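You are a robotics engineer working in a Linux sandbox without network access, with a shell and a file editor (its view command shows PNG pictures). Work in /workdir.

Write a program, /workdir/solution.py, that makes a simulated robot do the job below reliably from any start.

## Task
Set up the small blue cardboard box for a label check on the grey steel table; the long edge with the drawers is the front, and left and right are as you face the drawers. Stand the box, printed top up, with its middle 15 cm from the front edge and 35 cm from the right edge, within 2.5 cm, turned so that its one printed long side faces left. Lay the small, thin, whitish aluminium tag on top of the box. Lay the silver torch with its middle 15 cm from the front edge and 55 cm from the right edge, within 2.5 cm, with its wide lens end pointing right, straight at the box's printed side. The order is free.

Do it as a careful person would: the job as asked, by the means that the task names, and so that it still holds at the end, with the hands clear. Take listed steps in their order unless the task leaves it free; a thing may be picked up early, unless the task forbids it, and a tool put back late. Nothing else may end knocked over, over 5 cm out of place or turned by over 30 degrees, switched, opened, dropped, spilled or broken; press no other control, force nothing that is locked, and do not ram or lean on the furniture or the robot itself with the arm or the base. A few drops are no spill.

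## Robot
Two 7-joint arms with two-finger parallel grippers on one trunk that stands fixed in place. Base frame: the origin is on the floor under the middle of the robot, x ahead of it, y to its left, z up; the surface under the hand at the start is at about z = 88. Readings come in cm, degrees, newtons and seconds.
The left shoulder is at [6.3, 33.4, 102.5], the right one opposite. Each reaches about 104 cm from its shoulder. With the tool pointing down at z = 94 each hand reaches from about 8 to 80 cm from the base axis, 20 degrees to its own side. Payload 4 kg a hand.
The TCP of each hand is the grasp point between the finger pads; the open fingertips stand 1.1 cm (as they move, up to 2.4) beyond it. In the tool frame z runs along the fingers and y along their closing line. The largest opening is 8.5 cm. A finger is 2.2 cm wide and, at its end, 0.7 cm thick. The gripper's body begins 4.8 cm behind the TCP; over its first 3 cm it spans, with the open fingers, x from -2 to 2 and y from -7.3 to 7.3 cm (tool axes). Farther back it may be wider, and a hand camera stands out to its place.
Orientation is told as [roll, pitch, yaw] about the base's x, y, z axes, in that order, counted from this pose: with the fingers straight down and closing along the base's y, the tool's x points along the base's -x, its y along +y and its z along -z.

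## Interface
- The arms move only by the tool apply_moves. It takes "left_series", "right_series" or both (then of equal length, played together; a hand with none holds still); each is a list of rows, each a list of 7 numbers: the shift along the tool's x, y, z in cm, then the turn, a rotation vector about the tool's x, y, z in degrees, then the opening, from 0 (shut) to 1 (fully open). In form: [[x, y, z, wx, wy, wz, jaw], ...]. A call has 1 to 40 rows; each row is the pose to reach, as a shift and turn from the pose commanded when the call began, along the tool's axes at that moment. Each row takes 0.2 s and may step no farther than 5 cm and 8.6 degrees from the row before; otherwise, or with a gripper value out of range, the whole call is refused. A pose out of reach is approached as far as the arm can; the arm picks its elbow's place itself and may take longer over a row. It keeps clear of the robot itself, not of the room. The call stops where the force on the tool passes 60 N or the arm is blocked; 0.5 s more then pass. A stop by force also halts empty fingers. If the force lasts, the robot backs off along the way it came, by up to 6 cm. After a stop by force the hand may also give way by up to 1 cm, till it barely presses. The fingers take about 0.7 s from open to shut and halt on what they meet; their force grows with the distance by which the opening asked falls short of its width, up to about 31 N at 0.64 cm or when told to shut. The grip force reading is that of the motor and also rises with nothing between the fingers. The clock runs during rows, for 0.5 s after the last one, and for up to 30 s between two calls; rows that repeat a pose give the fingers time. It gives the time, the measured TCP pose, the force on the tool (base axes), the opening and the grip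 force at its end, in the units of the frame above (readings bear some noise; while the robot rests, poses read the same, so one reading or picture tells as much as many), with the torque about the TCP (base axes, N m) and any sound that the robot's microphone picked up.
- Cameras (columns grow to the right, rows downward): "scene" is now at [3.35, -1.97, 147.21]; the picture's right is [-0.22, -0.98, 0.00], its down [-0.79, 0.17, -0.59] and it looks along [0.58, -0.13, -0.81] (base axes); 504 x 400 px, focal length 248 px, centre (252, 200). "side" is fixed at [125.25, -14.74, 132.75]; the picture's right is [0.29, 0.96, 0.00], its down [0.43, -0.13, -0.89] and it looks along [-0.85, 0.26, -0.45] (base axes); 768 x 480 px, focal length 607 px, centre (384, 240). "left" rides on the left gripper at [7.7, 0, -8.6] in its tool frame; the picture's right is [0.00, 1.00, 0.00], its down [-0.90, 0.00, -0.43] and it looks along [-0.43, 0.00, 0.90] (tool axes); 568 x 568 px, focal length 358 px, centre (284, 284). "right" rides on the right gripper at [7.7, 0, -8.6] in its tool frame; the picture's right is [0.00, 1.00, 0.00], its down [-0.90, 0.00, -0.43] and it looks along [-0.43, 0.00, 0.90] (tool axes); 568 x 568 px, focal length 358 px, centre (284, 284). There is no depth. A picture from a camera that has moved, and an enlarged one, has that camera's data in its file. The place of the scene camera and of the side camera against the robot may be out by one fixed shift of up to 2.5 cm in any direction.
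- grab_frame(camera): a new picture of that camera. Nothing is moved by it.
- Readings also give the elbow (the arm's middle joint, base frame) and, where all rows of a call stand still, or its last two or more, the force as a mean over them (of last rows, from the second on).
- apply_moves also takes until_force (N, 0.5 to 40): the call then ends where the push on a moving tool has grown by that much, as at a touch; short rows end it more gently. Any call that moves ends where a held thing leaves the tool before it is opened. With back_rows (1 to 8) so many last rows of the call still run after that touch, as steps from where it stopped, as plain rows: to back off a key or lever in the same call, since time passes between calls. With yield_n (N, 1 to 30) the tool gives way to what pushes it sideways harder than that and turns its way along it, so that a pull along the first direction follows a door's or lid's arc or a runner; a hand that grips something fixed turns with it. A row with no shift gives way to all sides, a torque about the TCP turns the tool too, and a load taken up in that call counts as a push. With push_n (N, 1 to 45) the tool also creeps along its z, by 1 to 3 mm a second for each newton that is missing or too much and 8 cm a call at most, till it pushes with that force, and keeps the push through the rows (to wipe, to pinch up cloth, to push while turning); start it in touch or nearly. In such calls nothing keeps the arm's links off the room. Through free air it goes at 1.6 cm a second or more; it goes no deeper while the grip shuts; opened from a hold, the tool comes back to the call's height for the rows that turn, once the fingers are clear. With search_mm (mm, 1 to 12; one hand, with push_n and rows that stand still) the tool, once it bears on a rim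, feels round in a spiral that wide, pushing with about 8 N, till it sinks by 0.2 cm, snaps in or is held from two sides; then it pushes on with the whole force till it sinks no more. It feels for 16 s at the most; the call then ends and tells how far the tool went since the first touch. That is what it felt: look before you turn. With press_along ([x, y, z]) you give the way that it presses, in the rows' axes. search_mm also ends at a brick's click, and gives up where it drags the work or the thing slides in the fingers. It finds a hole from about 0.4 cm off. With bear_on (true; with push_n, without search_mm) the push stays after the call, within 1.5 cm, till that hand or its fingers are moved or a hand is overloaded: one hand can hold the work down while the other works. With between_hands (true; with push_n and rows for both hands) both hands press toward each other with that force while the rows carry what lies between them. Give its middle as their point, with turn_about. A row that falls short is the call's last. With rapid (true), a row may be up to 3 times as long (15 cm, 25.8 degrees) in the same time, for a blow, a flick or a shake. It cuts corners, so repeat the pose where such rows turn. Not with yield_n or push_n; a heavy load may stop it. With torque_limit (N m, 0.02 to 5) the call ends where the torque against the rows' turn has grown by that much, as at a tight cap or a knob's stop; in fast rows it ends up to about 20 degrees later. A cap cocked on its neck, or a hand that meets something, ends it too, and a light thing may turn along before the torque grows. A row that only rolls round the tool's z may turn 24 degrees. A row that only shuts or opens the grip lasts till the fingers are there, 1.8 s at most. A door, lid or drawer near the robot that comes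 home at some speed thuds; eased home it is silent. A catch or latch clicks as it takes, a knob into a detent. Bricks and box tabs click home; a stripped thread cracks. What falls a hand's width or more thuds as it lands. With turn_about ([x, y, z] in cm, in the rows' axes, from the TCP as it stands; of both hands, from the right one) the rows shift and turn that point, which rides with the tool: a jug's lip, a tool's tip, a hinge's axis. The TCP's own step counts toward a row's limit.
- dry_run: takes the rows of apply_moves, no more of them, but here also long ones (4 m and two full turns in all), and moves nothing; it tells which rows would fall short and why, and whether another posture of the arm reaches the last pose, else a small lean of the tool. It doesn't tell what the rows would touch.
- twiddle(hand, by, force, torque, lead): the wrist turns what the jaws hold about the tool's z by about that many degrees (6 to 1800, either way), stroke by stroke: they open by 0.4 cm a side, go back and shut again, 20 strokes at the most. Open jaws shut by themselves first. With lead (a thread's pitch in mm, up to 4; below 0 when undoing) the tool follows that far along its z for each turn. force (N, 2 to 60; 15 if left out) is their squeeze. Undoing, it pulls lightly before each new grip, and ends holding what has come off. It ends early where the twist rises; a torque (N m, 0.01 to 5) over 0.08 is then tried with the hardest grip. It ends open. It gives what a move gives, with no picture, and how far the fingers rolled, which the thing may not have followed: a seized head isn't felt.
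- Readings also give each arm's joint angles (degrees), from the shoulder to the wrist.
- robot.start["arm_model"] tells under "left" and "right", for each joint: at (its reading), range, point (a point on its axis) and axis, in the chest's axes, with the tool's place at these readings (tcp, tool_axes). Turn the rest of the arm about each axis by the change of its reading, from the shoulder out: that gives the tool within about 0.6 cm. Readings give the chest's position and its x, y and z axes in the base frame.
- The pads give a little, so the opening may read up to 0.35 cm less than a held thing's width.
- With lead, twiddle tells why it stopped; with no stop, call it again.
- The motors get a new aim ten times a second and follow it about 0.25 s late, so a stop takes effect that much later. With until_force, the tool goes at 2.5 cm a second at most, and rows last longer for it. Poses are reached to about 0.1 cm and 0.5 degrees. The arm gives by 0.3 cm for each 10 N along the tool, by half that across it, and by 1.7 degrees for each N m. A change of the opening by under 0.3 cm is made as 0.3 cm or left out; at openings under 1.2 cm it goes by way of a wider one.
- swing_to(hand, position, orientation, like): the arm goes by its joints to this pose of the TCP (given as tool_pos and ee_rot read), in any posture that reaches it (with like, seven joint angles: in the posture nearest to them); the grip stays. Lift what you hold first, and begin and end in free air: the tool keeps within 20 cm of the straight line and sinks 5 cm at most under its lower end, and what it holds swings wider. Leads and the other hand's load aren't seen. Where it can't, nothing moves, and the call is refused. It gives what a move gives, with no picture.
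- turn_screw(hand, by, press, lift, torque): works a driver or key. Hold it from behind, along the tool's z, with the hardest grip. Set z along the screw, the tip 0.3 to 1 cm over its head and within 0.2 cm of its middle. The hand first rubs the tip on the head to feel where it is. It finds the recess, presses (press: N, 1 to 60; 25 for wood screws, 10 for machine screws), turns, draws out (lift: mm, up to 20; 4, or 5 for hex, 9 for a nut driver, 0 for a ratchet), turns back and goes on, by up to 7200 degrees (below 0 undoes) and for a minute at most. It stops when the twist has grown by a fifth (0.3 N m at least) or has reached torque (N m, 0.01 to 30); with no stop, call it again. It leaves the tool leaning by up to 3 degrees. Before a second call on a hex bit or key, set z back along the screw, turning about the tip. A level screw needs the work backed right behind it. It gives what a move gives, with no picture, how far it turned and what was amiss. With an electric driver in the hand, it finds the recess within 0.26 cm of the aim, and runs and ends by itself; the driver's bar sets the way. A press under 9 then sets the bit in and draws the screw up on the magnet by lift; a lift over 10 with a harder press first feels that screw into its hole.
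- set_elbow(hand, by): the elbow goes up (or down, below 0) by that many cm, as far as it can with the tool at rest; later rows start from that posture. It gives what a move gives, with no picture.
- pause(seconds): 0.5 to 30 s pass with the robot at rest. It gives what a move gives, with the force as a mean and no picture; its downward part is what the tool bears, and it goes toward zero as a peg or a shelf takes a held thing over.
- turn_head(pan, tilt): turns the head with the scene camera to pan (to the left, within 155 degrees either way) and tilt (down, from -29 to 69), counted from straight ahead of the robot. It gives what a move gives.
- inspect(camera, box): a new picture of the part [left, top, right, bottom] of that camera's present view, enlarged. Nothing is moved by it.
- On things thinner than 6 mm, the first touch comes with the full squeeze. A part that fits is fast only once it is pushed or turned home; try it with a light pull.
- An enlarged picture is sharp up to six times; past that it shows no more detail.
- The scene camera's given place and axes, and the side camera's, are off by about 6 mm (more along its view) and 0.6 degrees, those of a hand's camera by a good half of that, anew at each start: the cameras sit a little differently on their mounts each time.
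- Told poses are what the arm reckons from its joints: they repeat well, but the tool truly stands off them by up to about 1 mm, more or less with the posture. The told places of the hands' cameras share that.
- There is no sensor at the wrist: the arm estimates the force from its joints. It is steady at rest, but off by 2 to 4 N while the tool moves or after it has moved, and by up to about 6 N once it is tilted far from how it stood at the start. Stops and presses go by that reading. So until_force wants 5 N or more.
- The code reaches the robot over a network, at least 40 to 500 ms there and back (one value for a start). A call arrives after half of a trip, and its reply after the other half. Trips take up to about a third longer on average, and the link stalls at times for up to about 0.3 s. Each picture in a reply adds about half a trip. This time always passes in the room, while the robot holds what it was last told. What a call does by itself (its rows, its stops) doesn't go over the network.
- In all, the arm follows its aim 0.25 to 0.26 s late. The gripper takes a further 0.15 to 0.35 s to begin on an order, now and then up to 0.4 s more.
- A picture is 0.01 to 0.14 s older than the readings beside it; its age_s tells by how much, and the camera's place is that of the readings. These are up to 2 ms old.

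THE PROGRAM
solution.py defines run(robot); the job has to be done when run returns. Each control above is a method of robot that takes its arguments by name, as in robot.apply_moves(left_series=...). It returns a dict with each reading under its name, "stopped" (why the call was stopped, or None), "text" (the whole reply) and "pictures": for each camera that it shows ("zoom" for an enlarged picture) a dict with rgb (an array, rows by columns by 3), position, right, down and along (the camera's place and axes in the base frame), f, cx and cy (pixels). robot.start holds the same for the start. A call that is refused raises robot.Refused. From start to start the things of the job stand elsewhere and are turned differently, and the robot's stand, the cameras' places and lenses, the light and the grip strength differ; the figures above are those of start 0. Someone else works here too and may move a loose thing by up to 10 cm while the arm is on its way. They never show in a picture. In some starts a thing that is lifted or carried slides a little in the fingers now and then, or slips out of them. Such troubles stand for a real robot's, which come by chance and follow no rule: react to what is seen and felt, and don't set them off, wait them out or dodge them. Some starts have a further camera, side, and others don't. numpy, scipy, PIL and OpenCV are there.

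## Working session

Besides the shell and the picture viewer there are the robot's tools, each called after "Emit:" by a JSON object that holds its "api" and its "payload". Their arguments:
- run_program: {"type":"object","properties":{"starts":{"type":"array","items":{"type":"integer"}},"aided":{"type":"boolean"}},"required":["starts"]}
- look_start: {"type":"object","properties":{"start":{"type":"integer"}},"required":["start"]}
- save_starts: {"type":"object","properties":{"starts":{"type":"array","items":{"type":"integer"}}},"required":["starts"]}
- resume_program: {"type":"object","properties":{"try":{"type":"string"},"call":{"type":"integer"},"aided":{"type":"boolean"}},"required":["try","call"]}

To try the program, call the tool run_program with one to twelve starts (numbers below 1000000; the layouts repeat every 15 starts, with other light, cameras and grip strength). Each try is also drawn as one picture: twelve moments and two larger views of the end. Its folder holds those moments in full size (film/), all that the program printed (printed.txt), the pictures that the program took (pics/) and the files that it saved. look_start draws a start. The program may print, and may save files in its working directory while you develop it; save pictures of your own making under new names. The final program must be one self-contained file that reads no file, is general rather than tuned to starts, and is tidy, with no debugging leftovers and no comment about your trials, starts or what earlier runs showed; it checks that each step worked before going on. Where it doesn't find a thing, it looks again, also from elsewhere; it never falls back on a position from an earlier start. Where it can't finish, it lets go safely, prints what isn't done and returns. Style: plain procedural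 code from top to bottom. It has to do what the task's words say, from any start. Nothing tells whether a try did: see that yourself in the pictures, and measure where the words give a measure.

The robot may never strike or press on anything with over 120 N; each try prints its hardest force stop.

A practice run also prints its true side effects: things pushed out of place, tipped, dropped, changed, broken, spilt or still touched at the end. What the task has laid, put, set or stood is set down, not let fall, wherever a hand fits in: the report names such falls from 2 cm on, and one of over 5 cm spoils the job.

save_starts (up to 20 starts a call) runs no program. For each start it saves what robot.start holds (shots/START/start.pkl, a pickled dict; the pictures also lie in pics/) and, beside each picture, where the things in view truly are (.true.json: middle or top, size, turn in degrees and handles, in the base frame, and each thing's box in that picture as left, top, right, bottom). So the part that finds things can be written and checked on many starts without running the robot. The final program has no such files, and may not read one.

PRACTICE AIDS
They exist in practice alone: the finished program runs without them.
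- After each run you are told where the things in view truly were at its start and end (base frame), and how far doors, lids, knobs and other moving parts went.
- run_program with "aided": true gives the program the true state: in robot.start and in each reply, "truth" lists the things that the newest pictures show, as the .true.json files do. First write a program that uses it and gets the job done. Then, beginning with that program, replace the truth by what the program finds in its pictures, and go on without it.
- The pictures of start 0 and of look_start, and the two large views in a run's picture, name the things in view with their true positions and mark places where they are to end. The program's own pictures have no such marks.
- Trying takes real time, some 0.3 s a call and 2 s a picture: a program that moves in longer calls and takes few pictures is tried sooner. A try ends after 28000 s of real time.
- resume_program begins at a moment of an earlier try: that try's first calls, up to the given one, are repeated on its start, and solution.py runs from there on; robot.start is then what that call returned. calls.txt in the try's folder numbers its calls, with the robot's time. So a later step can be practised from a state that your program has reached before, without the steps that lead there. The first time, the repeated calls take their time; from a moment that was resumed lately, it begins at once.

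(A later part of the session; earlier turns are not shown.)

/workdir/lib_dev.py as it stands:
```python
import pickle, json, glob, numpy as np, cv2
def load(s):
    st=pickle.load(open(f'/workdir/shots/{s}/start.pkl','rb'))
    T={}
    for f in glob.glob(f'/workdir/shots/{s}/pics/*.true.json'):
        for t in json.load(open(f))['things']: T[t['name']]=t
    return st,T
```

```bash
mkdir -p /workdir/parts; cd /workdir; cat > parts/10_motion.py <<'E'
import numpy as np, cv2
from scipy.spatial.transform import Rotation

TABLE_Z = 88.0
SIZE = {"box": (9.0, 6.0, 5.0), "tag": (7.0, 4.0, 0.3), "torch": (16.7, 4.4, 4.4)}
HANDS = ("left", "right")
SHOULDER = {"left": np.array([6.0, 33.0, 102.5]), "right": np.array([6.0, -33.0, 102.5])}
WRIST_TO_TCP = 31.0
REACH = 72.0
FULL_OPENING = 8.5
DOWN = np.diag([-1.0, 1.0, -1.0])
state = {}

def wrap(angle, period=360.0):
    return (angle + period / 2) % period - period / 2

def unit(angle):
    return np.array([np.cos(np.radians(angle)), np.sin(np.radians(angle))])

def tool_axes(pose):
    (c, s), (cp, sp) = unit(pose[3]), unit(pose[4])
    return np.array([[-c * cp, -s, -c * sp], [-s * cp, c, -s * sp], [sp, 0.0, -cp]])

def backed(pose, by):
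    return np.r_[pose[:3] - by * tool_axes(pose)[:, 2], pose[3:]]

def raised(pose, by):
    return pose + np.array([0, 0, by, 0, 0])

def tip_length(opening):
    return np.sqrt(5.7 ** 2 - (opening / 2 - 0.6) ** 2) - 3.27

def arm_layout(hand, pose):
    wrist = backed(pose, WRIST_TO_TCP)[:3] - SHOULDER[hand]
    return np.linalg.norm(wrist), np.degrees(np.arctan2(wrist[1], wrist[0]))

def unwound(hand, pose):
    bearing = arm_layout(hand, pose)[1]
    return np.r_[pose[:3], bearing + (pose[3] - bearing) % 360, pose[4]]

def reachable(hand, pose):
    stretch, bearing = arm_layout(hand, pose)
    return 30 < stretch < REACH and 35 < pose[3] - bearing < 325 and abs(bearing) < 100

def measured(hand):
    reply = state["reply"]
    axes = Rotation.from_euler("xyz", reply[hand + "_ee_rot"], degrees=True).as_matrix() @ DOWN
    return np.array(reply[hand + "_tool_pos"], float), axes

def hand_pose(hand):
    position, axes = measured(hand)
    pose = np.r_[position, np.degrees([np.arctan2(-axes[0, 1], axes[1, 1]), np.arcsin(axes[2, 0])])]
    roll = state["reply"][hand + "_joint angles"][6]
    middle = arm_layout(hand, pose)[1] + 180 + (roll if hand == "right" else -roll)
    pose[3] = middle + wrap(pose[3] - middle)
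    return pose

def move(robot, hand, poses, opening, step=4.0, turn=8.0, **options):
    track = [hand_pose(hand)]
    for pose in poses:
        begin, change = track[-1], pose - track[-1]
        count = int(np.ceil(max(np.linalg.norm(change[:3]) / step, np.linalg.norm(change[3:]) / turn, 1)))
        track += [begin + change * (i + 1) / count for i in range(count)]
    track = track[1:]
    while track:
        position, axes = measured(hand)
        yaw = track[0][3]
        rows = []
        while track and len(rows) < 40 and abs(track[0][3] - yaw) < 150:
            pose = track.pop(0)
            spin = Rotation.from_matrix(axes.T @ tool_axes(pose)).as_rotvec(degrees=True)
            rows.append([*map(float, axes.T @ (pose[:3] - position)), *map(float, spin), float(min(opening / FULL_OPENING, 1.0))])
        state["reply"] = robot.apply_moves(**{hand + "_series": rows}, **options)
        r = state["reply"]
        print('  mv', hand, np.round(pose,1), round(opening,2), '->', np.round(hand_pose(hand),2), r[hand+'_opening'], r[hand+'_finger_force'], r[hand+'_ft_force'], r[hand+'_joint angles'], r['t'], r['stopped'], r['text'].split('head pan')[1].split('\n')[1:] if not r['stopped'] else '')
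        if state["reply"]["stopped"]:
            return False
    miss = hand_pose(hand) - poses[-1]
    return np.linalg.norm(miss[:3]) < 0.8 and np.linalg.norm(miss[3:]) < 3

def set_jaws(robot, hand, opening, rise=0.0):
    shift = measured(hand)[1].T @ [0, 0, rise]
    row = [*map(float, shift), 0.0, 0.0, 0.0, float(min(opening / FULL_OPENING, 1.0))]
    state["reply"] = r = robot.apply_moves(**{hand + "_series": [row] * 3})
    print('  jaws', hand, round(opening,2), '->', np.round(hand_pose(hand),2), r[hand+'_opening'], r[hand+'_finger_force'], r[hand+'_ft_force'], r['t'], r['stopped'])
    return state["reply"][hand + "_opening"]

def swing(robot, hand, pose):
    pose = unwound(hand, pose)
    stretch, bearing = arm_layout(hand, pose)
    side = 1 if hand == "right" else -1
    like = [side * bearing, 20, 0, 70, 0, 80, side * (pose[3] - bearing - 180)]
    state["reply"] = r = robot.swing_to(hand=hand, position=[float(v) for v in pose[:3]], orientation=[0.0, float(pose[4]), float(wrap(pose[3]))], like=[float(v) for v in like])
    print('  swing', hand, np.round(pose,1), '->', np.round(hand_pose(hand),2), r[hand+'_joint angles'], np.round(like), r['t'], r['stopped'])
E
cat > parts/30_plan.py <<'E'
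# closing angle, width, shift along, contact height, tip gap, squeeze, cost
GRIPS = {"box": [(0, 6.0, 0.0, 2.8, 1.2, 0.3, 0)],
         "tag": [(0, 4.0, 0.0, 0.1, 0.0, 1.0, 0), (90, 7.0, 0.0, 0.1, 0.0, 1.0, 25)],
         "torch": [(0, 3.0, -2.3, 1.8, 0.3, 1.0, 0)]}

def grasp_pose(name, thing, grasp):
    angle, width, along, height, gap = grasp["grip"][:5]
    pitch = grasp["pitch"]
    pose = np.array([0, 0, 0, thing[3] + angle + grasp["flip"], pitch], float)
    low_corner = -1.1 * np.sign(pitch)
    across = low_corner * min(abs(pitch) / 15, 0.8) if name == "tag" else 0.0
    cos, sin = unit(pitch)
    depth = (height - gap + (low_corner - across) * sin) / cos
    contact = np.r_[thing[:2] + along * unit(thing[3]), thing[2] + height]
    pose[:3] = contact - tool_axes(pose) @ [across, 0, tip_length(width) - depth]
    return pose

def plan_grasps(name, thing, goal, lift):
    found = []
    for hand in HANDS:
        for grip in GRIPS[name]:
            for flip in (0, 180):
                for pitch in (0, 5, -5, 10, -10, 15, -15, 20, -20, 25, 30, 35, 40):
                    grasp = {"hand": hand, "grip": grip, "flip": flip, "pitch": pitch}
                    pick = unwound(hand, grasp_pose(name, thing, grasp))
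                    if not (reachable(hand, pick) and reachable(hand, raised(pick, lift)) and reachable(hand, backed(pick, 9))):
                        continue
                    for extra in ((0, 180) if name == "tag" else (0,)):
                        place = unwound(hand, grasp_pose(name, goal + [0, 0, 0, extra], grasp))
                        over = raised(place, lift + thing[2] - goal[2])
                        if reachable(hand, place) and reachable(hand, over) and reachable(hand, backed(place, 9)):
                            stretch = max(arm_layout(hand, p)[0] for p in (raised(pick, lift), over))
                            cost = grip[6] + abs(pitch) * (1 if pitch > 0 else 1.2) + abs(place[3] - pick[3]) / 12 + 2.5 * max(stretch - 68, 0)
                            found.append(dict(grasp, pick=pick, place=place, cost=cost))
    return sorted(found, key=lambda g: g["cost"])
E
cat > parts/90_aided.py <<'E'
import pickle
NAMES = {"parts box": "box", "aluminium plate": "tag", "torch": "torch"}
def truth(r):
    for t in r["truth"]["things"] if isinstance(r["truth"], dict) else r["truth"]:
        if t["name"] in NAMES:
            state["things"][NAMES[t["name"]]] = np.array([*t["centre"][:2], t["foot_top_z"][0], t["yaw"]], float)
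            print('     truth', t["name"], t["centre"], t["yaw"], t["tilt"], t["foot_top_z"])
        if t["name"] == "marking out table":
            ex = unit(t["yaw"]); ey = unit(t["yaw"] + 90)
            state["table"] = np.r_[np.array(t["centre"][:2]) + 55 * ex - 30 * ey, t["yaw"] + 180]
def look(robot, cam, label):
    r = robot.grab_frame(camera=cam); print('  look', cam, label); truth(r)
    state["log"].append((label, cam, r["pictures"][cam], r["truth"], {k: v for k, v in state["reply"].items() if k not in ("pictures",)}))
def on_table(u, v):
    t = state["table"]
    return t[:2] + u * unit(t[2]) + v * unit(t[2] - 90)
PARK = {"left": np.array([38, 45, 120, 100, 0.]), "right": np.array([38, -45, 120, -100, 0.])}
def clear(robot, hand):
    if state["out"] not in (None, hand):
        other = state["out"]
        p = hand_pose(other); up = backed(p, 6)
        tgt = unwound(other, PARK[other]); tgt[3] = np.clip(p[3], 70, 290)
        move(robot, other, [up, tgt], 8.5)
    state["out"] = hand
def view_pose(hand, cam_xy, cam_z, yaw, pitch):
    pose = np.array([0, 0, 0, yaw, pitch], float)
    pose[:3] = np.r_[cam_xy, cam_z] - tool_axes(pose) @ [7.7, 0, -8.6]
    return unwound(hand, pose)
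def transfer(robot, name, goal, lift):
    thing = state["things"][name]
    g = plan_grasps(name, thing, goal, lift)[0]
    print("PLAN", name, g)
    hand, pick, place = g["hand"], g["pick"], g["place"]
    width, squeeze = g["grip"][1], g["grip"][5]
    clear(robot, hand)
    p = hand_pose(hand)
    hover = backed(pick, 9)
    high = backed(pick, 16)
    move(robot, hand, [backed(p, max(0, 105 - p[2])), high], 8.5)
    look(robot, hand, name + " high")
    move(robot, hand, [hover], 8.5)
    look(robot, hand, name + " hover")
    pick = unwound(hand, grasp_pose(name, state["things"][name], g))
    ready = min(width + (1.6 if name == "tag" else 2.6), 8.5)
    move(robot, hand, [backed(pick, 4.5)], ready)
    look(robot, hand, name + " near")
    if name == "tag":
        move(robot, hand, [raised(pick, 0.3)], ready, step=0.5, until_force=8)
        move(robot, hand, [raised(pick, -1.2)], ready, step=0.1, until_force=5)
        look(robot, hand, name + " down")
        set_jaws(robot, hand, ready, (tip_length(width) - tip_length(ready)) * unit(pick[4])[0])
    else:
        move(robot, hand, [pick], ready, step=0.5, until_force=8)
        look(robot, hand, name + " down")
    hold = width - squeeze
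    set_jaws(robot, hand, hold)
    look(robot, hand, name + " gripped")
    pick = hand_pose(hand)
    place[2] = pick[2] + goal[2] - thing[2]
    over = raised(place, pick[2] + lift - place[2])
    move(robot, hand, [raised(pick, lift)], hold, step=1.5)
    look(robot, hand, name + " lifted")
    move(robot, hand, [over], hold, step=2.5, turn=6)
    look(robot, hand, name + " over")
    move(robot, hand, [raised(place, 0.6)], hold, step=0.5, until_force=6)
    move(robot, hand, [raised(place, -0.5)], hold, step=0.1, until_force=5)
    set_jaws(robot, hand, ready)
    look(robot, hand, name + " released")
    move(robot, hand, [backed(hand_pose(hand), 4.5)], ready, step=1.5)
    move(robot, hand, [backed(place, 12)], 8.5)
    look(robot, hand, name + " after")
def run(robot):
    state.update(reply=robot.start, things={}, log=[], out=None)
    truth(robot.start)
    try:
        for hand in HANDS:
            swing(robot, hand, PARK[hand])
        look(robot, "scene", "parked")
        a = state["table"][2]
        clear(robot, "right")
        move(robot, "right", [view_pose("right", on_table(8, 0), 130, a + 90, 25.5)], 8.5)
        look(robot, "right", "corner")
        clear(robot, "left")
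        move(robot, "left", [view_pose("left", on_table(45, 0), 132, a + 90, 25.5)], 8.5)
        look(robot, "left", "overview")
        transfer(robot, "box", np.r_[on_table(35, 15), TABLE_Z, a + 90], 2.5)
        transfer(robot, "tag", state["things"]["box"] + [0, 0, 5, 0], 6.5)
        goal = np.r_[on_table(55, 15), TABLE_Z, a + 180]
        if not plan_grasps("torch", state["things"]["torch"], goal, 2):
            best = None
            for u in (50, 54, 58):
                for v in (10, 14, 18):
                    for h in range(0, 360, 15):
                        if v - 8.4 * abs(unit(h)[1]) < 4: continue
                        mid = np.r_[on_table(u, v), TABLE_Z, a + h]
                        one = plan_grasps("torch", state["things"]["torch"], mid, 2)
                        two = one and plan_grasps("torch", mid, goal, 2)
                        if two:
                            c = one[0]["cost"] + two[0]["cost"]
                            if best is None or c < best[0]: best = (c, mid, u, v, h)
            print("VIA", best)
            transfer(robot, "torch", best[1], 2)
        transfer(robot, "torch", goal, 2)
        state["reply"] = robot.pause(seconds=2)
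        look(robot, state["out"], "end")
        clear(robot, None)
        look(robot, "scene", "end")
        print("goals", on_table(35, 15), on_table(55, 15))
    finally:
        pickle.dump(state["log"], open("log.pkl", "wb"))
E
cat parts/10_motion.py parts/30_plan.py parts/90_aided.py > solution.py; python3 -c "
import solution as S, numpy as np, time
from lib_dev import *
for s in range(15):
    st,T=load(s); S.state.update(things={})
    import io,contextlib
    with contextlib.redirect_stdout(io.StringIO()): S.truth({'truth':list(T.values())})
    a=S.state['table'][2]; th=S.state['things']
    bg=np.r_[S.on_table(35,15),88,a+90]; tg=np.r_[S.on_table(55,15),88,a+180]
    f=lambda g: (g[0]['hand'],g[0]['grip'][0],g[0]['pitch'],round(g[0]['place'][3]-g[0]['pick'][3]),round(g[0]['cost'])) if g else None
    print(s,f(S.plan_grasps('box',th['box'],bg,2.5)),f(S.plan_grasps('tag',th['tag'],bg+[0,0,5,0],6.5)),f(S.plan_grasps('torch',th['torch'],tg,2)))
"
```

```text
0 ('right', 0, 0, 90, 8) ('left', 0, 20, -59, 27) None
1 ('right', 0, 0, 90, 8) ('left', 0, 10, 35, 16) None
2 ('right', 0, 0, 90, 8) ('left', 0, 10, -82, 20) None
3 ('left', 0, 0, 90, 8) ('right', 0, 0, -47, 4) None
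4 ('right', 0, 0, 90, 8) ('left', 0, 10, 51, 17) None
5 ('right', 0, 0, 90, 8) ('right', 0, 15, 87, 26) None
6 ('left', 0, 0, 90, 8) ('left', 0, 0, 22, 2) ('left', 0, 0, -90, 7)
7 ('right', 0, 0, 90, 8) ('left', 0, 5, -29, 7) None
8 ('left', 0, 0, 90, 8) ('left', 0, 0, -44, 4) ('left', 0, 0, -90, 7)
9 ('right', 0, 0, 90, 8) ('left', 0, 20, -19, 22) None
10 ('left', 0, 0, 90, 8) ('right', 0, 0, -49, 4) None
11 ('right', 0, 0, 90, 8) ('left', 0, 10, 41, 21) None
12 ('right', 0, 0, 90, 8) ('left', 0, 10, -68, 23) None
13 ('left', 0, 0, 90, 8) ('left', 0, 0, 69, 6) None
14 ('right', 0, 0, 90, 8) ('left', 0, 5, 4, 5) None
```

Emit:
{"api": "run_program", "payload": {"starts": [0,2], "aided": true}}

```text
start 0: the program ran to its end; ended at 135 s after 101 calls; force stops 0; side effects: plate tipped; picture: runs/003_start0/film.png
truly, at the start (base frame, cm): parts box middle [57.3, -3.9, 90.5], turned 45.0 degrees; marking out table middle [88.4, -3.5, 44.0], turned -135.0 degrees; aluminium plate middle [74.3, 7.0, 88.1], turned -166.0 degrees; torch middle [84.5, 10.7, 90.2], turned -45.0 degrees; sanding block middle [55.7, -32.0, 89.5], turned -55.0 degrees; marking out table drills drawer middle [60.2, -9.6, 74.2], slid to 0.0 (shut 0.0, open 28.8); piston balance pan middle [71.3, -46.1, 94.3], slid to 0.0 (shut -0.1, open 0.4); piston balance middle [70.6, -45.4, 90.7], turned -135.0 degrees
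truly, at the end (base frame, cm): parts box middle [63.7, -7.0, 90.5], turned 135.0 degrees; marking out table middle [88.4, -3.5, 44.0], turned -135.0 degrees; aluminium plate middle [65.8, 0.4, 88.1], turned 142.0 degrees; torch middle [77.7, 7.1, 90.2], turned -136.0 degrees; sanding block middle [55.7, -32.0, 89.5], turned -55.0 degrees; piston balance pan middle [71.3, -46.1, 94.3], slid to 0.0 (shut -0.1, open 0.4); piston balance middle [70.6, -45.4, 90.7], turned -135.0 degrees
truly, parts that move: marking out table drills drawer slides from 0 (shut) to 288 (open) mm: 0 at the start, 0 to 0 on the way, 0 at the end; piston balance pan slides from -1 (shut) to 4 (open) mm: 0 at the start, 0 to 0 on the way, 0 at the end; marking out table bolts drawer slides from 0 (shut) to 288 (open) mm: 0 at the start, 0 to 0 on the way, 0 at the end; marking out table vee blocks drawer slides from 0 (shut) to 288 (open) mm: 0 at the start, 0 to 0 on the way, 0 at the end; marking out table pastes drawer slides from 0 (shut) to 288 (open) mm: 0 at the start, 0 to 0 on the way, 0 at the end
plate [65.8, 0.4, 88.1] 142.0 180 [88.0, 88.3]
     truth torch [70.8, 7.1, 92.2] -91.0 1 [89.9, 94.4]
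  mv right [ 78.9   8.2  92.9 225.   35. ] 2.0 -> [ 78.89   8.27  92.97 224.94  34.8 ] 3.0 27.6 [0.3, 0.4, -1.9] [32.5, 59.3, 22.6, 42.6, -39.5, 50.7, 36.3] 119.7 None []
  look right torch over
     truth parts box [63.7, -7.0, 90.5] 135.0 0 [88.0, 93.0]
     truth aluminium plate [65.8, 0.4, 88.1] 142.0 180 [88.0, 88.3]
     truth torch [77.7, 7.2, 92.3] -136.0 1 [90.0, 94.6]
  mv right [ 78.9   8.2  91.5 225.   35. ] 2.0 -> [ 78.92   8.05  91.44 224.92  35.3 ] 3.0 27.0 [1.5, -0.2, -2.2] [32.1, 59.6, 21.2, 45.2, -40.4, 47.8, 38.4] 120.9 None []
  mv right [ 78.9   8.2  90.4 225.   35. ] 2.0 -> [ 78.93   8.28  90.87 224.94  35.  ] 3.0 27.9 [0.9, -0.1, 1.1] [32.3, 60.2, 21.3, 44.8, -40.0, 47.7, 38.0] 123.5 stopped in row 10 (right hand): the force on the tool changed by as much as was asked; the commanded pose now lies on the row's line, as far along as the tool got 
  jaws right 5.6 -> [ 78.9    8.15  90.89 224.94  35.  ] 5.6 0.1 [0.9, 0.5, 1.2] 125.1 None
  look right torch released
     truth parts box [63.7, -7.0, 90.5] 135.0 0 [88.0, 93.0]
     truth aluminium plate [65.8, 0.4, 88.1] 142.0 180 [88.0, 88.3]
     truth torch [77.7, 7.1, 90.2] -136.0 0 [88.0, 92.4]
  mv right [ 77.1   6.3  94.6 224.9  35. ] 5.6 -> [ 77.15   6.31  94.56 224.94  35.  ] 5.6 0.1 [1.6, -0.4, 0.7] [32.3, 54.2, 20.8, 50.9, -39.1, 48.0, 39.6] 126.5 None []
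  mv right [ 74.    3.3 100.7 225.   35. ] 8.5 -> [ 73.96   3.43 100.71 224.94  35.1 ] 8.53 0.0 [-0.4, 1.8, 1.1] [32.4, 45.1, 20.9, 57.9, -37.1, 50.3, 40.4] 127.6 None []
  look right torch after
     truth parts box [63.7, -7.0, 90.5] 135.0 0 [88.0, 93.0]
     truth aluminium plate [65.8, 0.4, 88.1] 142.0 180 [88.0, 88.3]
     truth torch [77.7, 7.1, 90.2] -136.0 0 [88.0, 92.4]
  look right end
     truth parts box [63.7, -7.0, 90.5] 135.0 0 [88.0, 93.0]
     truth aluminium plate [65.8, 0.4, 88.1] 142.0 180 [88.0, 88.3]
     truth torch [77.7, 7.1, 90.2] -136.0 0 [88.0, 92.4]
  mv right [ 38.  -45.  120.  224.9   0. ] 8.5 -> [ 3.8360e+01 -4.5110e+01  1.2001e+02  2.2490e+02 -2.0000e-01] 8.53 0.0 [-0.7, 0.2, -0.1] [9.5, 5.2, 34.7, 73.5, -2.9, 102.3, 69.4] 135.1 None []
  look scene end
     truth parts box [63.7, -7.0, 90.5] 135.0 0 [88.0, 93.0]
     truth aluminium plate [65.8, 0.4, 88.1] 142.0 180 [88.0, 88.3]
     truth torch [77.7, 7.1, 90.2] -136.0 0 [88.0, 92.4]
goals [63.65126266 -7.03553391] [77.79339828  7.10660172]

start 2: the program ran to its end; ended at 181 s after 101 calls; force stops 0; side effects: none; picture: runs/003_start2/film.png
truly, at the start (base frame, cm): parts box middle [46.0, -18.6, 90.5], turned 45.0 degrees; marking out table middle [84.9, -7.1, 44.0], turned -135.0 degrees; aluminium plate middle [65.1, 4.1, 88.1], turned -143.0 degrees; torch middle [82.9, 7.4, 90.2], turned -45.0 degrees; sanding block middle [53.7, -33.9, 89.5], turned -55.0 degrees; piston balance pan middle [69.3, -48.1, 94.3], slid to 0.0 (shut -0.1, open 0.4)
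truly, at the end (base frame, cm): parts box middle [44.6, -24.5, 90.5], turned 47.0 degrees; marking out table middle [84.9, -7.1, 44.0], turned -135.0 degrees; aluminium plate middle [44.5, -24.5, 93.1], turned -133.0 degrees; torch middle [74.4, 3.6, 90.2], turned -136.0 degrees; sanding block middle [53.7, -33.9, 89.5], turned -55.0 degrees; marking out table vee blocks drawer middle [90.9, 21.1, 74.2], slid to 0.0 (shut 0.0, open 28.8); felt dauber middle [104.7, 12.7, 89.9], turned -125.0 degrees; piston balance pan middle [69.3, -48.1, 94.3], slid to 0.0 (shut -0.1, open 0.4); ink pad middle [95.4, -17.7, 88.8], turned -135.0 degrees; marking out table drills drawer middle [56.6, -13.2, 74.2], slid to 0.0 (shut 0.0, open 28.8); piston balance middle [68.6, -47.4, 90.7], turned -135.0 degrees
truly, parts that move: piston balance pan slides from -1 (shut) to 4 (open) mm: 0 at the start, 0 to 0 on the way, 0 at the end; marking out table drills drawer slides from 0 (shut) to 288 (open) mm: 0 at the start, 0 to 0 on the way, 0 at the end; marking out table bolts drawer slides from 0 (shut) to 288 (open) mm: 0 at the start, 0 to 0 on the way, 0 at the end; marking out table vee blocks drawer slides from 0 (shut) to 288 (open) mm: 0 at the start, 0 to 0 on the way, 0 at the end; marking out table pastes drawer slides from 0 (shut) to 288 (open) mm: 0 at the start, 0 to 0 on the way, 0 at the end
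5, 93.1] -133.0 0 [93.0, 93.3]
     truth torch [67.2, 3.5, 92.2] -107.0 0 [90.0, 94.5]
  mv right [ 75.6   4.8  92.9 225.   25. ] 2.0 -> [ 75.64   4.8   92.87 224.92  24.8 ] 2.96 35.2 [0.3, -0.7, -3.8] [11.9, 66.0, -56.4, 37.7, 48.6, 66.0, 2.6] 159.5 None []
  look right torch over
     truth parts box [44.6, -24.5, 90.5] 47.0 0 [88.0, 93.0]
     truth aluminium plate [44.5, -24.5, 93.1] -133.0 0 [93.0, 93.3]
     truth torch [74.4, 3.5, 92.2] -136.0 0 [90.0, 94.5]
  mv right [ 75.6   4.8  91.5 225.   25. ] 2.0 -> [ 75.52   4.65  91.51 225.03  25.2 ] 2.96 35.6 [0.0, -1.3, -2.5] [10.7, 66.3, -56.3, 40.7, 48.7, 63.3, 1.7] 161.9 None []
  mv right [ 75.6   4.8  90.4 225.   25. ] 2.0 -> [ 75.59   4.84  90.91 225.06  25.1 ] 2.96 35.5 [0.3, -1.0, -1.6] [11.0, 66.6, -55.7, 40.8, 48.8, 62.7, 1.5] 165.3 stopped in row 12 (right hand): the force on the tool changed by as much as was asked; the commanded pose now lies on the row's line, as far along as the tool got 
  jaws right 5.6 -> [ 75.58   4.83  90.9  225.06  25.1 ] 5.55 0.0 [-0.6, -1.9, -1.3] 167.3 None
  look right torch released
     truth parts box [44.6, -24.5, 90.5] 47.0 0 [88.0, 93.0]
     truth aluminium plate [44.5, -24.5, 93.1] -133.0 0 [93.0, 93.3]
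     truth torch [74.4, 3.6, 90.2] -136.0 0 [88.0, 92.4]
  mv right [ 74.2   3.5  95.  225.1  25.1] 5.6 -> [ 74.23   3.41  95.01 224.98  24.8 ] 5.55 0.0 [0.6, -1.4, -3.4] [9.2, 62.4, -56.4, 42.9, 46.8, 65.5, 1.4] 169.9 None []
  mv right [ 72.    1.2 101.8 225.   25. ] 8.5 -> [ 71.97   1.2  101.73 225.06  25.  ] 8.51 0.0 [0.6, -1.1, -0.9] [6.6, 55.6, -57.5, 45.1, 43.7, 69.8, 1.8] 171.7 None []
  look right torch after
     truth parts box [44.6, -24.5, 90.5] 47.0 0 [88.0, 93.0]
     truth aluminium plate [44.5, -24.5, 93.1] -133.0 0 [93.0, 93.3]
     truth torch [74.4, 3.6, 90.2] -136.0 0 [88.0, 92.4]
  look right end
     truth parts box [44.6, -24.5, 90.5] 47.0 0 [88.0, 93.0]
     truth aluminium plate [44.5, -24.5, 93.1] -133.0 0 [93.0, 93.3]
     truth torch [74.4, 3.6, 90.2] -136.0 0 [88.0, 92.4]
  mv right [ 38.  -45.  120.  225.1   0. ] 8.5 -> [ 3.7960e+01 -4.5000e+01  1.1997e+02  2.2530e+02  2.0000e-01] 8.51 0.0 [1.0, 0.8, -2.3] [-77.9, 23.1, -91.2, 71.9, 24.0, 107.0, 39.3] 180.4 None []
  look scene end
     truth parts box [44.6, -24.5, 90.5] 47.0 0 [88.0, 93.0]
     truth aluminium plate [44.5, -24.5, 93.1] -133.0 0 [93.0, 93.3]
     truth torch [74.4, 3.6, 90.2] -136.0 0 [88.0, 92.4]
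goals [ 60.15126266 -10.63553391] [74.29339828  3.50660172]
```

```bash
cd /workdir; grep -v "truth torch" runs/003_start0/printed.txt | sed -n 1,85p | cut -c1-260 | grep -v "truth parts box \[63.7, -7.0, 90.5"
```

```text
     truth parts box [57.3, -3.9, 90.5] 45.0 0 [88.0, 93.0]
     truth aluminium plate [74.3, 7.0, 88.1] -166.0 0 [88.0, 88.3]
  swing left [ 38.  45. 120. 100.   0.] -> [3.7970e+01 4.5030e+01 1.1999e+02 9.9900e+01 1.0000e-01] [-16.6, 4.4, 4.9, 73.7, -0.5, 101.8, 101.5] [-21.  20.   0.  70.   0.  80. 101.] 3.3 None
  swing right [ 38. -45. 120. 260.   0.] -> [ 3.7980e+01 -4.5040e+01  1.1998e+02  2.5980e+02  2.0000e-01] [-27.5, 5.0, -7.4, 73.1, 0.5, 102.1, 100.0] [-21.  20.   0.  70.   0.  80. 101.] 6.1 None
  look scene parked
     truth parts box [57.3, -3.9, 90.5] 45.0 0 [88.0, 93.0]
     truth aluminium plate [74.3, 7.0, 88.1] -166.0 0 [88.0, 88.3]
  mv right [ 31.7 -13.2 118.9 135.   25.5] 8.5 -> [ 31.57 -13.23 118.76 135.21  25.9 ] 8.53 0.0 [-0.2, 1.1, -0.3] [-61.0, -34.4, -68.5, 81.9, -11.2, 95.0, -55.7] 9.9 None []
  look right corner
     truth parts box [57.3, -3.9, 90.5] 45.0 0 [88.0, 93.0]
     truth aluminium plate [74.3, 7.0, 88.1] -166.0 0 [88.0, 88.3]
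  mv right [ 38.  -45.  120.  135.2   0. ] 8.5 -> [ 37.98 -45.01 119.91 135.1   -0.3 ] 8.53 0.0 [0.5, 0.9, -0.8] [-57.7, 7.8, -44.1, 72.3, 5.3, 102.3, -29.8] 12.9 None []
  mv left [ 57.8  12.9 120.9 135.   25.5] 8.5 -> [ 57.92  13.1  120.92 135.01  25.3 ] 8.53 0.0 [-0.4, 0.1, -2.5] [8.3, 18.5, -8.7, 59.8, -9.6, 79.7, 28.8] 16.2 None []
  look left overview
     truth parts box [57.3, -3.9, 90.5] 45.0 0 [88.0, 93.0]
     truth aluminium plate [74.3, 7.0, 88.1] -166.0 0 [88.0, 88.3]
PLAN box {'hand': 'right', 'grip': (0, 6.0, 0.0, 2.8, 1.2, 0.3, 0), 'flip': 180, 'pitch': 0, 'pick': array([ 57.3       ,  -3.9       ,  91.10010638, 225.        ,
         0.        ]), 'place': array([ 63.65126266,  -7.03553391,  91.10010638, 315.        ,
         0.        ]), 'cost': np.float64(7.5)}
  mv left [ 38.  45. 120. 135.   0.] 8.5 -> [ 37.97  44.81 119.88 134.9    0.  ] 8.53 0.0 [-1.2, 0.3, -1.1] [-17.3, 4.4, 3.5, 73.8, -0.2, 101.8, 65.9] 19.9 None []
  mv right [ 57.3  -3.9 107.1 225.    0. ] 8.5 -> [ 57.21  -3.76 107.16 225.2   -0.3 ] 8.53 0.1 [-0.5, 0.4, 0.2] [14.0, 49.3, -55.9, 39.3, 40.0, 103.9, -1.4] 23.0 None []
  look right box high
     truth parts box [57.3, -3.9, 90.5] 45.0 0 [88.0, 93.0]
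     truth aluminium plate [74.3, 7.0, 88.1] -166.0 0 [88.0, 88.3]
  mv right [ 57.3  -3.9 100.1 225.    0. ] 8.5 -> [ 5.7320e+01 -3.9200e+00  1.0015e+02  2.2510e+02  2.0000e-01] 8.53 0.1 [0.2, 0.2, 1.0] [8.9, 50.9, -57.4, 53.5, 41.1, 92.1, -6.4] 24.3 None []
  look right box hover
     truth parts box [57.3, -3.9, 90.5] 45.0 0 [88.0, 93.0]
     truth aluminium plate [74.3, 7.0, 88.1] -166.0 0 [88.0, 88.3]
  mv right [ 57.3  -3.9  95.6 225.    0. ] 8.5 -> [ 5.739e+01 -3.960e+00  9.560e+01  2.246e+02  1.000e-01] 8.53 0.1 [0.3, -0.4, 1.5] [7.5, 52.7, -56.1, 59.2, 41.4, 85.8, -8.6] 25.3 None []
  look right box near
     truth parts box [57.3, -3.9, 90.5] 45.0 0 [88.0, 93.0]
     truth aluminium plate [74.3, 7.0, 88.1] -166.0 0 [88.0, 88.3]
  mv right [ 57.3  -3.9  91.1 225.    0. ] 8.5 -> [ 5.726e+01 -3.870e+00  9.109e+01  2.251e+02  1.000e-01] 8.53 0.2 [0.7, 0.0, 1.4] [6.6, 55.2, -55.7, 64.3, 43.4, 80.2, -10.5] 28.0 None []
  look right box down
     truth parts box [57.3, -3.9, 90.5] 45.0 0 [88.0, 93.0]
     truth aluminium plate [74.3, 7.0, 88.1] -166.0 0 [88.0, 88.3]
  jaws right 5.7 -> [ 5.729e+01 -3.900e+00  9.113e+01  2.251e+02  1.000e-01] 5.96 8.1 [1.1, 0.0, 2.1] 30.3 None
  look right box gripped
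     truth parts box [57.2, -3.9, 90.5] 45.0 0 [88.0, 93.0]
     truth aluminium plate [74.3, 7.0, 88.1] -166.0 0 [88.0, 88.3]
  mv right [ 5.730e+01 -3.900e+00  9.360e+01  2.251e+02  1.000e-01] 5.7 -> [ 5.726e+01 -3.850e+00  9.366e+01  2.251e+02  1.000e-01] 5.96 8.7 [0.5, -0.8, -0.4] [7.2, 53.6, -55.9, 61.7, 42.2, 83.2, -9.3] 31.6 None []
  look right box lifted
     truth parts box [57.3, -3.9, 93.0] 45.0 0 [90.5, 95.5]
     truth aluminium plate [74.3, 7.0, 88.1] -166.0 0 [88.0, 88.3]
  mv right [ 63.7  -7.   93.6 315.    0. ] 5.7 -> [ 63.71  -7.06  93.58 314.9    0.4 ] 5.96 8.7 [-0.7, 1.7, -3.5] [4.7, 63.6, -69.7, 47.3, 57.0, 94.1, 86.5] 35.3 None []
  look right box over
     truth parts box [63.7, -7.0, 93.0] 135.0 0 [90.4, 95.5]
     truth aluminium plate [74.3, 7.0, 88.1] -166.0 0 [88.0, 88.3]
  mv right [ 63.7  -7.   91.7 315.    0. ] 5.7 -> [ 6.364e+01 -7.070e+00  9.168e+01  3.151e+02 -1.000e-01] 5.96 8.2 [0.5, 0.5, -3.5] [4.1, 64.4, -68.9, 50.1, 57.4, 91.7, 85.3] 36.8 None []
  mv right [ 63.7  -7.   90.6 315.    0. ] 5.7 -> [ 6.366e+01 -7.010e+00  9.115e+01  3.151e+02 -1.000e-01] 5.96 8.4 [0.9, -0.6, -3.9] [4.0, 64.7, -68.6, 50.6, 57.4, 91.0, 85.1] 39.6 stopped in row 11 (right hand): the force on the tool changed by as much as wa
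  jaws right 8.5 -> [ 6.366e+01 -7.010e+00  9.114e+01  3.151e+02 -1.000e-01] 8.53 0.1 [0.8, -0.5, -2.3] 41.4 None
  look right box released
     truth aluminium plate [74.3, 7.0, 88.1] -166.0 0 [88.0, 88.3]
  mv right [ 6.370e+01 -7.000e+00  9.560e+01  3.151e+02 -1.000e-01] 8.5 -> [ 6.359e+01 -7.010e+00  9.564e+01  3.151e+02 -1.000e-01] 8.53 0.1 [0.8, 0.3, 0.1] [5.8, 61.9, -68.4, 45.2, 55.6, 95.9, 87.8] 42.7 None []
  mv right [ 63.7  -7.  103.1 315.    0. ] 8.5 -> [ 63.61  -6.94 103.12 315.1    0.  ] 8.53 0.2 [0.0, 1.1, -0.8] [11.2, 58.4, -66.7, 31.3, 54.4, 105.6, 94.2] 43.7 None []
  look right box after
     truth aluminium plate [74.3, 7.0, 88.1] -166.0 0 [88.0, 88.3]
PLAN tag {'hand': 'left', 'grip': (0, 4.0, 0.0, 0.1, 0.0, 1.0, 0), 'flip': 0, 'pitch': 20, 'pick': array([ 74.36263158,   7.01561581,  90.49560105, 194.        ,
        20.        ]), 'place': array([ 63.74564301,  -7.04564301,  95.49560105, 135.        ,
        20.        ]), 'cost': np.float64(27.143967306386184)}
  mv right [ 38. -45. 120. 290.   0.] 8.5 -> [ 3.7880e+01 -4.5110e+01  1.2004e+02  2.9000e+02  2.0000e-01] 8.53 0.1 [1.8, 0.8, -1.1] [-4.4, 4.3, 18.9, 73.8, -1.6, 102.2, 133.0] 50.7 None []
  mv left [ 69.1   5.7 105.5 194.   20. ] 8.5 -> [ 69.09   5.84 105.62 194.    20.  ] 8.53 0.1 [0.5, 0.0, -2.0] [30.8, 43.9, 4.4, 42.5, 10.3, 78.8, -42.7] 54.8 None []
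  look left tag high
     truth aluminium plate [74.3, 7.0, 88.1] -166.0 0 [88.0, 88.3]
  mv left [ 71.4   6.3  99.  194.   20. ] 8.5 -> [ 71.29   6.2   98.84 194.    20.  ] 8.53 0.1 [-0.6, 0.4, -2.4] [29.6, 47.5, 4.5, 47.8, 10.3, 69.8, -43.3] 56.7 None []
  look left tag hover
     truth aluminium plate [74.3, 7.0, 88.1] -166.0 0 [88.0, 88.3]
  mv left [ 72.9   6.6  94.7 194.   20. ] 5.6 -> [ 72.84   6.64  94.74 194.    20.  ] 5.64 0.0 [-0.3, -1.4, -0.8] [28.7, 50.6, 4.6, 49.1, 10.1, 65.3, -43.3] 58.2 None []
  look left tag near
     truth aluminium plate [74.3, 7.0, 88.1] -166.0 0 [88.0, 88.3]
  mv left [ 74.4   7.   90.8 194.   20. ] 5.6 -> [ 74.41   7.04  90.76 194.    19.9 ] 5.64 0.2 [-1.9, 0.1, -0.3] [27.7, 54.2, 4.7, 49.0, 10.0, 61.7, -43.1] 60.7 None []
  mv left [ 74.4   7.   89.3 194.   20. ] 5.6 -> [ 74.32   7.04  90.21 194.    19.9 ] 5.64 0.1 [0.7, 0.6, -0.6] [27.8, 54.3, 4.7, 49.8, 10.0, 60.8, -43.3] 63.7 stopped in row 12 (left hand): the force on the tool changed by as much as was asked; the commanded 
  look left tag down
     truth aluminium plate [74.3, 7.0, 88.1] -166.0 0 [88.0, 88.3]
  jaws left 5.6 -> [ 74.4    7.02  90.47 194.    20.  ] 5.64 0.0 [0.3, 0.3, -1.8] 65.0 None
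  jaws left 3.0 -> [ 74.4    7.02  90.49 194.    20.  ] 4.0 26.3 [0.6, 0.7, -1.6] 66.8 None
  look left tag gripped
     truth aluminium plate [74.3, 7.0, 88.2] -166.0 0 [88.0, 88.3]
```

```bash
cd /workdir; grep -v "truth torch" runs/003_start2/printed.txt | sed -n 1,50p | cut -c1-230 | grep -v "truth alum"; ls runs/003_start2 runs/003_start2/pics | head -30
```

```text
     truth parts box [46.0, -18.6, 90.5] 45.0 0 [88.0, 93.0]
  swing left [ 38.  45. 120. 100.   0.] -> [ 38.01  45.02 119.96 100.     0.3 ] [-15.8, 4.6, 5.9, 73.5, -0.8, 102.0, 101.6] [-21.  20.   0.  70.   0.  80. 101.] 3.1 None
  swing right [ 38. -45. 120. 260.   0.] -> [ 3.8000e+01 -4.4990e+01  1.1999e+02  2.6000e+02  1.0000e-01] [-21.0, 4.8, -0.1, 73.3, -0.1, 102.1, 100.8] [-21.  20.   0.  70.   0.  80. 101.] 10.7 None
  look scene parked
     truth parts box [46.0, -18.6, 90.5] 45.0 0 [88.0, 93.0]
  mv right [ 28.2 -16.8 118.9 135.   25.5] 8.5 -> [ 28.16 -16.87 118.83 134.89  25.7 ] 8.51 0.1 [0.6, -0.9, -1.8] [-51.5, -35.8, -57.0, 88.4, -10.2, 94.8, -52.2] 15.6 None []
  look right corner
     truth parts box [46.0, -18.6, 90.5] 45.0 0 [88.0, 93.0]
  mv right [ 38.  -45.  120.  134.9   0. ] 8.5 -> [ 3.8020e+01 -4.5050e+01  1.2004e+02  1.3500e+02 -1.0000e-01] 8.51 0.0 [0.4, 0.6, -1.1] [-51.5, 6.9, -36.1, 72.1, 4.0, 102.3, -28.5] 19.4 None []
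  mv left [ 54.3   9.3 120.9 135.   25.5] 8.5 -> [ 54.32   9.36 120.82 135.14  25.4 ] 8.51 0.1 [0.6, 1.4, 0.7] [15.6, 14.7, -6.4, 65.2, -8.3, 76.8, 23.6] 23.2 None []
  look left overview
     truth parts box [46.0, -18.6, 90.5] 45.0 0 [88.0, 93.0]
PLAN box {'hand': 'right', 'grip': (0, 6.0, 0.0, 2.8, 1.2, 0.3, 0), 'flip': 180, 'pitch': 0, 'pick': array([ 46.        , -18.6       ,  91.10010638, 225.        ,
         0.        ]), 'place': array([ 60.15126266, -10.63553391,  91.10010638, 315.        ,
         0.        ]), 'cost': np.float64(7.5)}
  mv left [ 38.   45.  120.  135.1   0. ] 8.5 -> [ 38.25  44.96 120.05 135.     0.  ] 8.51 0.1 [-1.8, 1.9, -0.9] [-12.7, 4.8, 9.0, 73.2, -0.7, 102.1, 66.5] 28.1 None []
  mv right [ 46.  -18.6 107.1 225.    0. ] 8.5 -> [ 4.5970e+01 -1.8440e+01  1.0711e+02  2.2520e+02 -1.0000e-01] 8.51 0.0 [-0.3, -0.8, -1.1] [-18.2, 25.9, -59.7, 81.7, 22.4, 85.1, 4.2] 31.8 None []
  look right box high
     truth parts box [46.0, -18.6, 90.5] 45.0 0 [88.0, 93.0]
  mv right [ 46.  -18.6 100.1 225.    0. ] 8.5 -> [ 46.   -18.63 100.05 225.     0.  ] 8.51 0.0 [-0.2, 0.7, 0.2] [-18.6, 29.2, -58.8, 91.7, 25.8, 73.8, 0.7] 33.9 None []
  look right box hover
     truth parts box [46.0, -18.6, 90.5] 45.0 0 [88.0, 93.0]
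  mv right [ 46.  -18.6  95.6 225.    0. ] 8.5 -> [ 4.599e+01 -1.862e+01  9.564e+01  2.250e+02 -1.000e-01] 8.51 0.0 [-0.2, 0.5, 0.4] [-17.0, 31.7, -56.1, 96.7, 28.3, 67.1, -1.6] 35.8 None []
  look right box near
     truth parts box [46.1, -26.0, 90.5] 47.0 0 [88.0, 93.0]
  mv right [ 46.  -18.6  91.1 225.    0. ] 8.5 -> [ 46.06 -18.62  94.01 225.     0.  ] 8.55 0.6 [-1.0, 0.1, 1.2] [-16.0, 32.6, -54.8, 98.4, 29.5, 64.5, -2.7] 38.6 stopped in row 6 (right hand): the force on the tool changed by as 
  look right box down
     truth parts box [46.1, -26.0, 90.5] 47.0 0 [88.0, 93.0]
  jaws right 5.7 -> [ 46.31 -18.76  94.45 224.99   0.6 ] 5.97 4.1 [3.6, -1.6, 8.5] 41.4 None
  look right box gripped
     truth parts box [44.8, -24.5, 90.5] 47.0 0 [88.0, 93.0]
  mv right [ 46.3 -18.8  97.  225.    0.6] 5.7 -> [ 4.611e+01 -1.865e+01  9.650e+01  2.247e+02  1.000e-01] 5.74 0.1 [-0.9, 1.0, -2.6] [-17.6, 31.2, -56.2, 95.4, 26.7, 68.3, -0.2] 43.6 None []
  look right box lifted
     truth parts box [44.6, -24.5, 90.5] 47.0 0 [88.0, 93.0]
  mv right [ 60.2 -10.6  97.  315.    0. ] 5.7 -> [ 60.05 -10.62  96.86 315.     0.  ] 5.74 0.0 [-0.8, -0.3, -1.1] [-1.8, 55.5, -67.0, 58.9, 49.3, 91.0, 84.8] 48.6 None []
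  look right box over
     truth parts box [44.6, -24.5, 90.5] 47.0 0 [88.0, 93.0]
  mv right [ 60.2 -10.6  95.  315.    0. ] 5.7 -> [ 60.19 -10.6   95.03 314.9   -0.  ] 5.74 0.1 [0.2, 0.0, 0.5] [-2.2, 56.5, -66.3, 60.6, 49.8, 88.9, 84.1] 51.0 None []
  mv right [ 60.2 -10.6  93.9 315.   -0. ] 5.7 -> [ 60.16 -10.65  94.01 314.9    0.  ] 5.74 0.1 [0.6, 0.1, 0.1] [-2.8, 57.6, -67.4, 62.0, 51.2, 88.1, 83.1] 54.1 None []
runs/003_start2:
calls.txt
film
film.png
log.pkl
pics
printed.txt
solution.py

runs/003_start2/pics:
000_left.json
000_left.png
000_right.json
000_right.png
000_scene.json
000_scene.png
000_side.json
000_side.png
004_scene.json
004_scene.png
006_right.json
006_right.png
010_left.json
010_left.png
014_right.json
014_right.png
017_right.json
017_right.png
019_right.json
019_right.png
```

```bash
cd /workdir; grep -v "truth torch" runs/003_start0/printed.txt | sed -n 86,112p | cut -c1-300 | grep -v "truth parts box \[63.7, -7.0, 90.5"; grep -E "VIA|PLAN torch" -A1 runs/003_start0/printed.txt | cut -c1-300; python3 -c "
import pickle,cv2,numpy as np
L=pickle.load(open('runs/003_start0/log.pkl','rb'))
print([(i,l[0]) for i,l in enumerate(L)])
def sheet(idx,name):
    ims=[cv2.resize(L[i][2]['rgb'],(500,500)) for i in idx]
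    ims+=[ims[0]*0]*(-len(ims)%4)
    cv2.imwrite(name,np.vstack([np.hstack(ims[i:i+4]) for i in range(0,len(ims),4)])[...,::-1])
sheet([1,2,4,6,11,13,14,15,16,17,18,19],'pics/a.png')
"
```

```text
  mv left [ 74.4   7.   97.  194.   20. ] 3.0 -> [ 74.35   6.97  96.88 194.    19.9 ] 4.0 26.6 [-0.6, 1.4, -3.1] [27.5, 52.5, 4.6, 41.3, 9.4, 71.0, -41.1] 68.5 None []
  look left tag lifted
     truth aluminium plate [74.3, 6.9, 94.5] -166.0 0 [94.4, 94.7]
  mv left [ 63.7  -7.   97.  135.   20. ] 3.0 -> [ 64.6   -6.03  97.13 139.47  20.2 ] 3.04 0.1 [-0.4, 0.6, -1.9] [26.2, 44.7, -14.4, 58.3, 10.0, 57.9, 2.1] 70.9 stopped in row 10 (left hand): the held thing left the tool; the commanded pose is now the measured one 
  look left tag over
     truth aluminium plate [65.8, 0.4, 88.2] 142.0 179 [88.0, 88.4]
  mv left [ 63.7  -7.   96.1 135.   20. ] 3.0 -> [ 63.7   -7.04  96.12 134.97  20.  ] 3.04 0.0 [-1.2, 1.1, -1.1] [25.6, 45.3, -16.3, 59.2, 9.7, 57.0, 5.9] 72.3 None []
  mv left [ 63.7  -7.   95.  135.   20. ] 3.0 -> [ 63.71  -7.02  95.54 135.07  20.  ] 3.04 0.0 [-1.1, 1.0, -1.6] [25.5, 45.6, -16.3, 59.8, 9.7, 56.2, 5.9] 75.0 stopped in row 10 (left hand): the force on the tool changed by as much as was asked; the commanded pose now lies on the row's line, as far 
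  jaws left 5.6 -> [ 63.72  -7.02  95.55 135.07  20.  ] 5.64 0.0 [-1.4, 1.2, -2.1] 76.8 None
  look left tag released
     truth aluminium plate [65.8, 0.4, 88.1] 142.0 180 [88.0, 88.3]
  mv left [ 62.6  -5.9  99.8 135.1  20. ] 5.6 -> [ 62.61  -6.    99.8  135.07  20.1 ] 5.64 0.0 [-1.1, 1.2, -2.7] [24.9, 41.9, -16.8, 59.1, 9.0, 60.5, 6.2] 78.2 None []
  mv left [ 60.8  -4.1 106.8 135.   20. ] 8.5 -> [ 60.83  -4.13 106.76 135.17  20.  ] 8.53 0.1 [-0.6, 0.9, -2.4] [24.3, 36.6, -17.2, 55.8, 8.3, 68.9, 6.9] 79.2 None []
  look left tag after
     truth aluminium plate [65.8, 0.4, 88.1] 142.0 180 [88.0, 88.3]
VIA (np.float64(80.23707086106882), array([ 70.72233047,   7.10660172,  88.        , 270.        ]), 50, 10, 225)
PLAN torch {'hand': 'left', 'grip': (0, 3.0, -2.3, 1.8, 0.3, 1.0, 0), 'flip': 180, 'pitch': 30, 'pick': array([ 82.42763499,  12.77236501,  90.89251997, 135.        ,
        30.        ]), 'place': array([70.72233047, 10.03736842, 90.89251997, 90.        , 30.        ]), 'cost': np.float64(34.57649875796239)}
  mv left [ 76.8  18.4 104.7 135.   30. ] 8.5 -> [ 76.91  18.33 104.68 134.35  30.2 ] 8.53 0.0 [-0.2, -0.2, -1.6] [-5.9, 45.2, -23.8, 49.3, -1.7, 63.5, 38.3] 82.7 None []
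  look left torch high
     truth aluminium plate [65.8, 0.4, 88.1] 142.0 180 [88.0, 88.3]
  mv left [ 79.2  16.   98.7 135.   30. ] 8.5 -> [ 79.29  16.14  98.56 135.5   29.7 ] 8.53 0.1 [0.3, 0.8, -1.4] [-2.6, 50.4, -21.9, 49.7, -0.3, 57.3, 36.6] 83.8 None []
VIA (np.float64(80.23707086106882), array([ 70.72233047,   7.10660172,  88.        , 270.        ]), 50, 10, 225)
PLAN torch {'hand': 'left', 'grip': (0, 3.0, -2.3, 1.8, 0.3, 1.0, 0), 'flip': 180, 'pitch': 30, 'pick': array([ 82.42763499,  12.77236501,  90.89251997, 135.        ,
        30.        ]), 'place': array([70.72233047, 10.03736842, 90.89251997, 90.        , 30.        ]), 'cost': np.float64(34.57649875796239)}
--
PLAN torch {'hand': 'right', 'grip': (0, 3.0, -2.3, 1.8, 0.3, 1.0, 0), 'flip': 0, 'pitch': 35, 'pick': array([ 70.8       ,   8.65574711,  90.86290329, 270.        ,
        35.        ]), 'place': array([ 78.89347761,   8.20668105,  90.86290329, 225.        ,
[(0, 'parked'), (1, 'corner'), (2, 'overview'), (3, 'box high'), (4, 'box hover'), (5, 'box near'), (6, 'box down'), (7, 'box gripped'), (8, 'box lifted'), (9, 'box over'), (10, 'box released'), (11, 'box after'), (12, 'tag high'), (13, 'tag hover'), (14, 'tag near'), (15, 'tag down'), (16, 'tag gripped'), (17, 'tag lifted'), (18, 'tag over'), (19, 'tag released'), (20, 'tag after'), (21, 'torch high'), (22, 'torch hover'), (23, 'torch near'), (24, 'torch down'), (25, 'torch gripped'), (26, 'torch lifted'), (27, 'torch over'), (28, 'torch released'), (29, 'torch after'), (30, 'torch high'), (31, 'torch hover'), (32, 'torch near'), (33, 'torch down'), (34, 'torch gripped'), (35, 'torch lifted'), (36, 'torch over'), (37, 'torch released'), (38, 'torch after'), (39, 'end'), (40, 'end')]
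```

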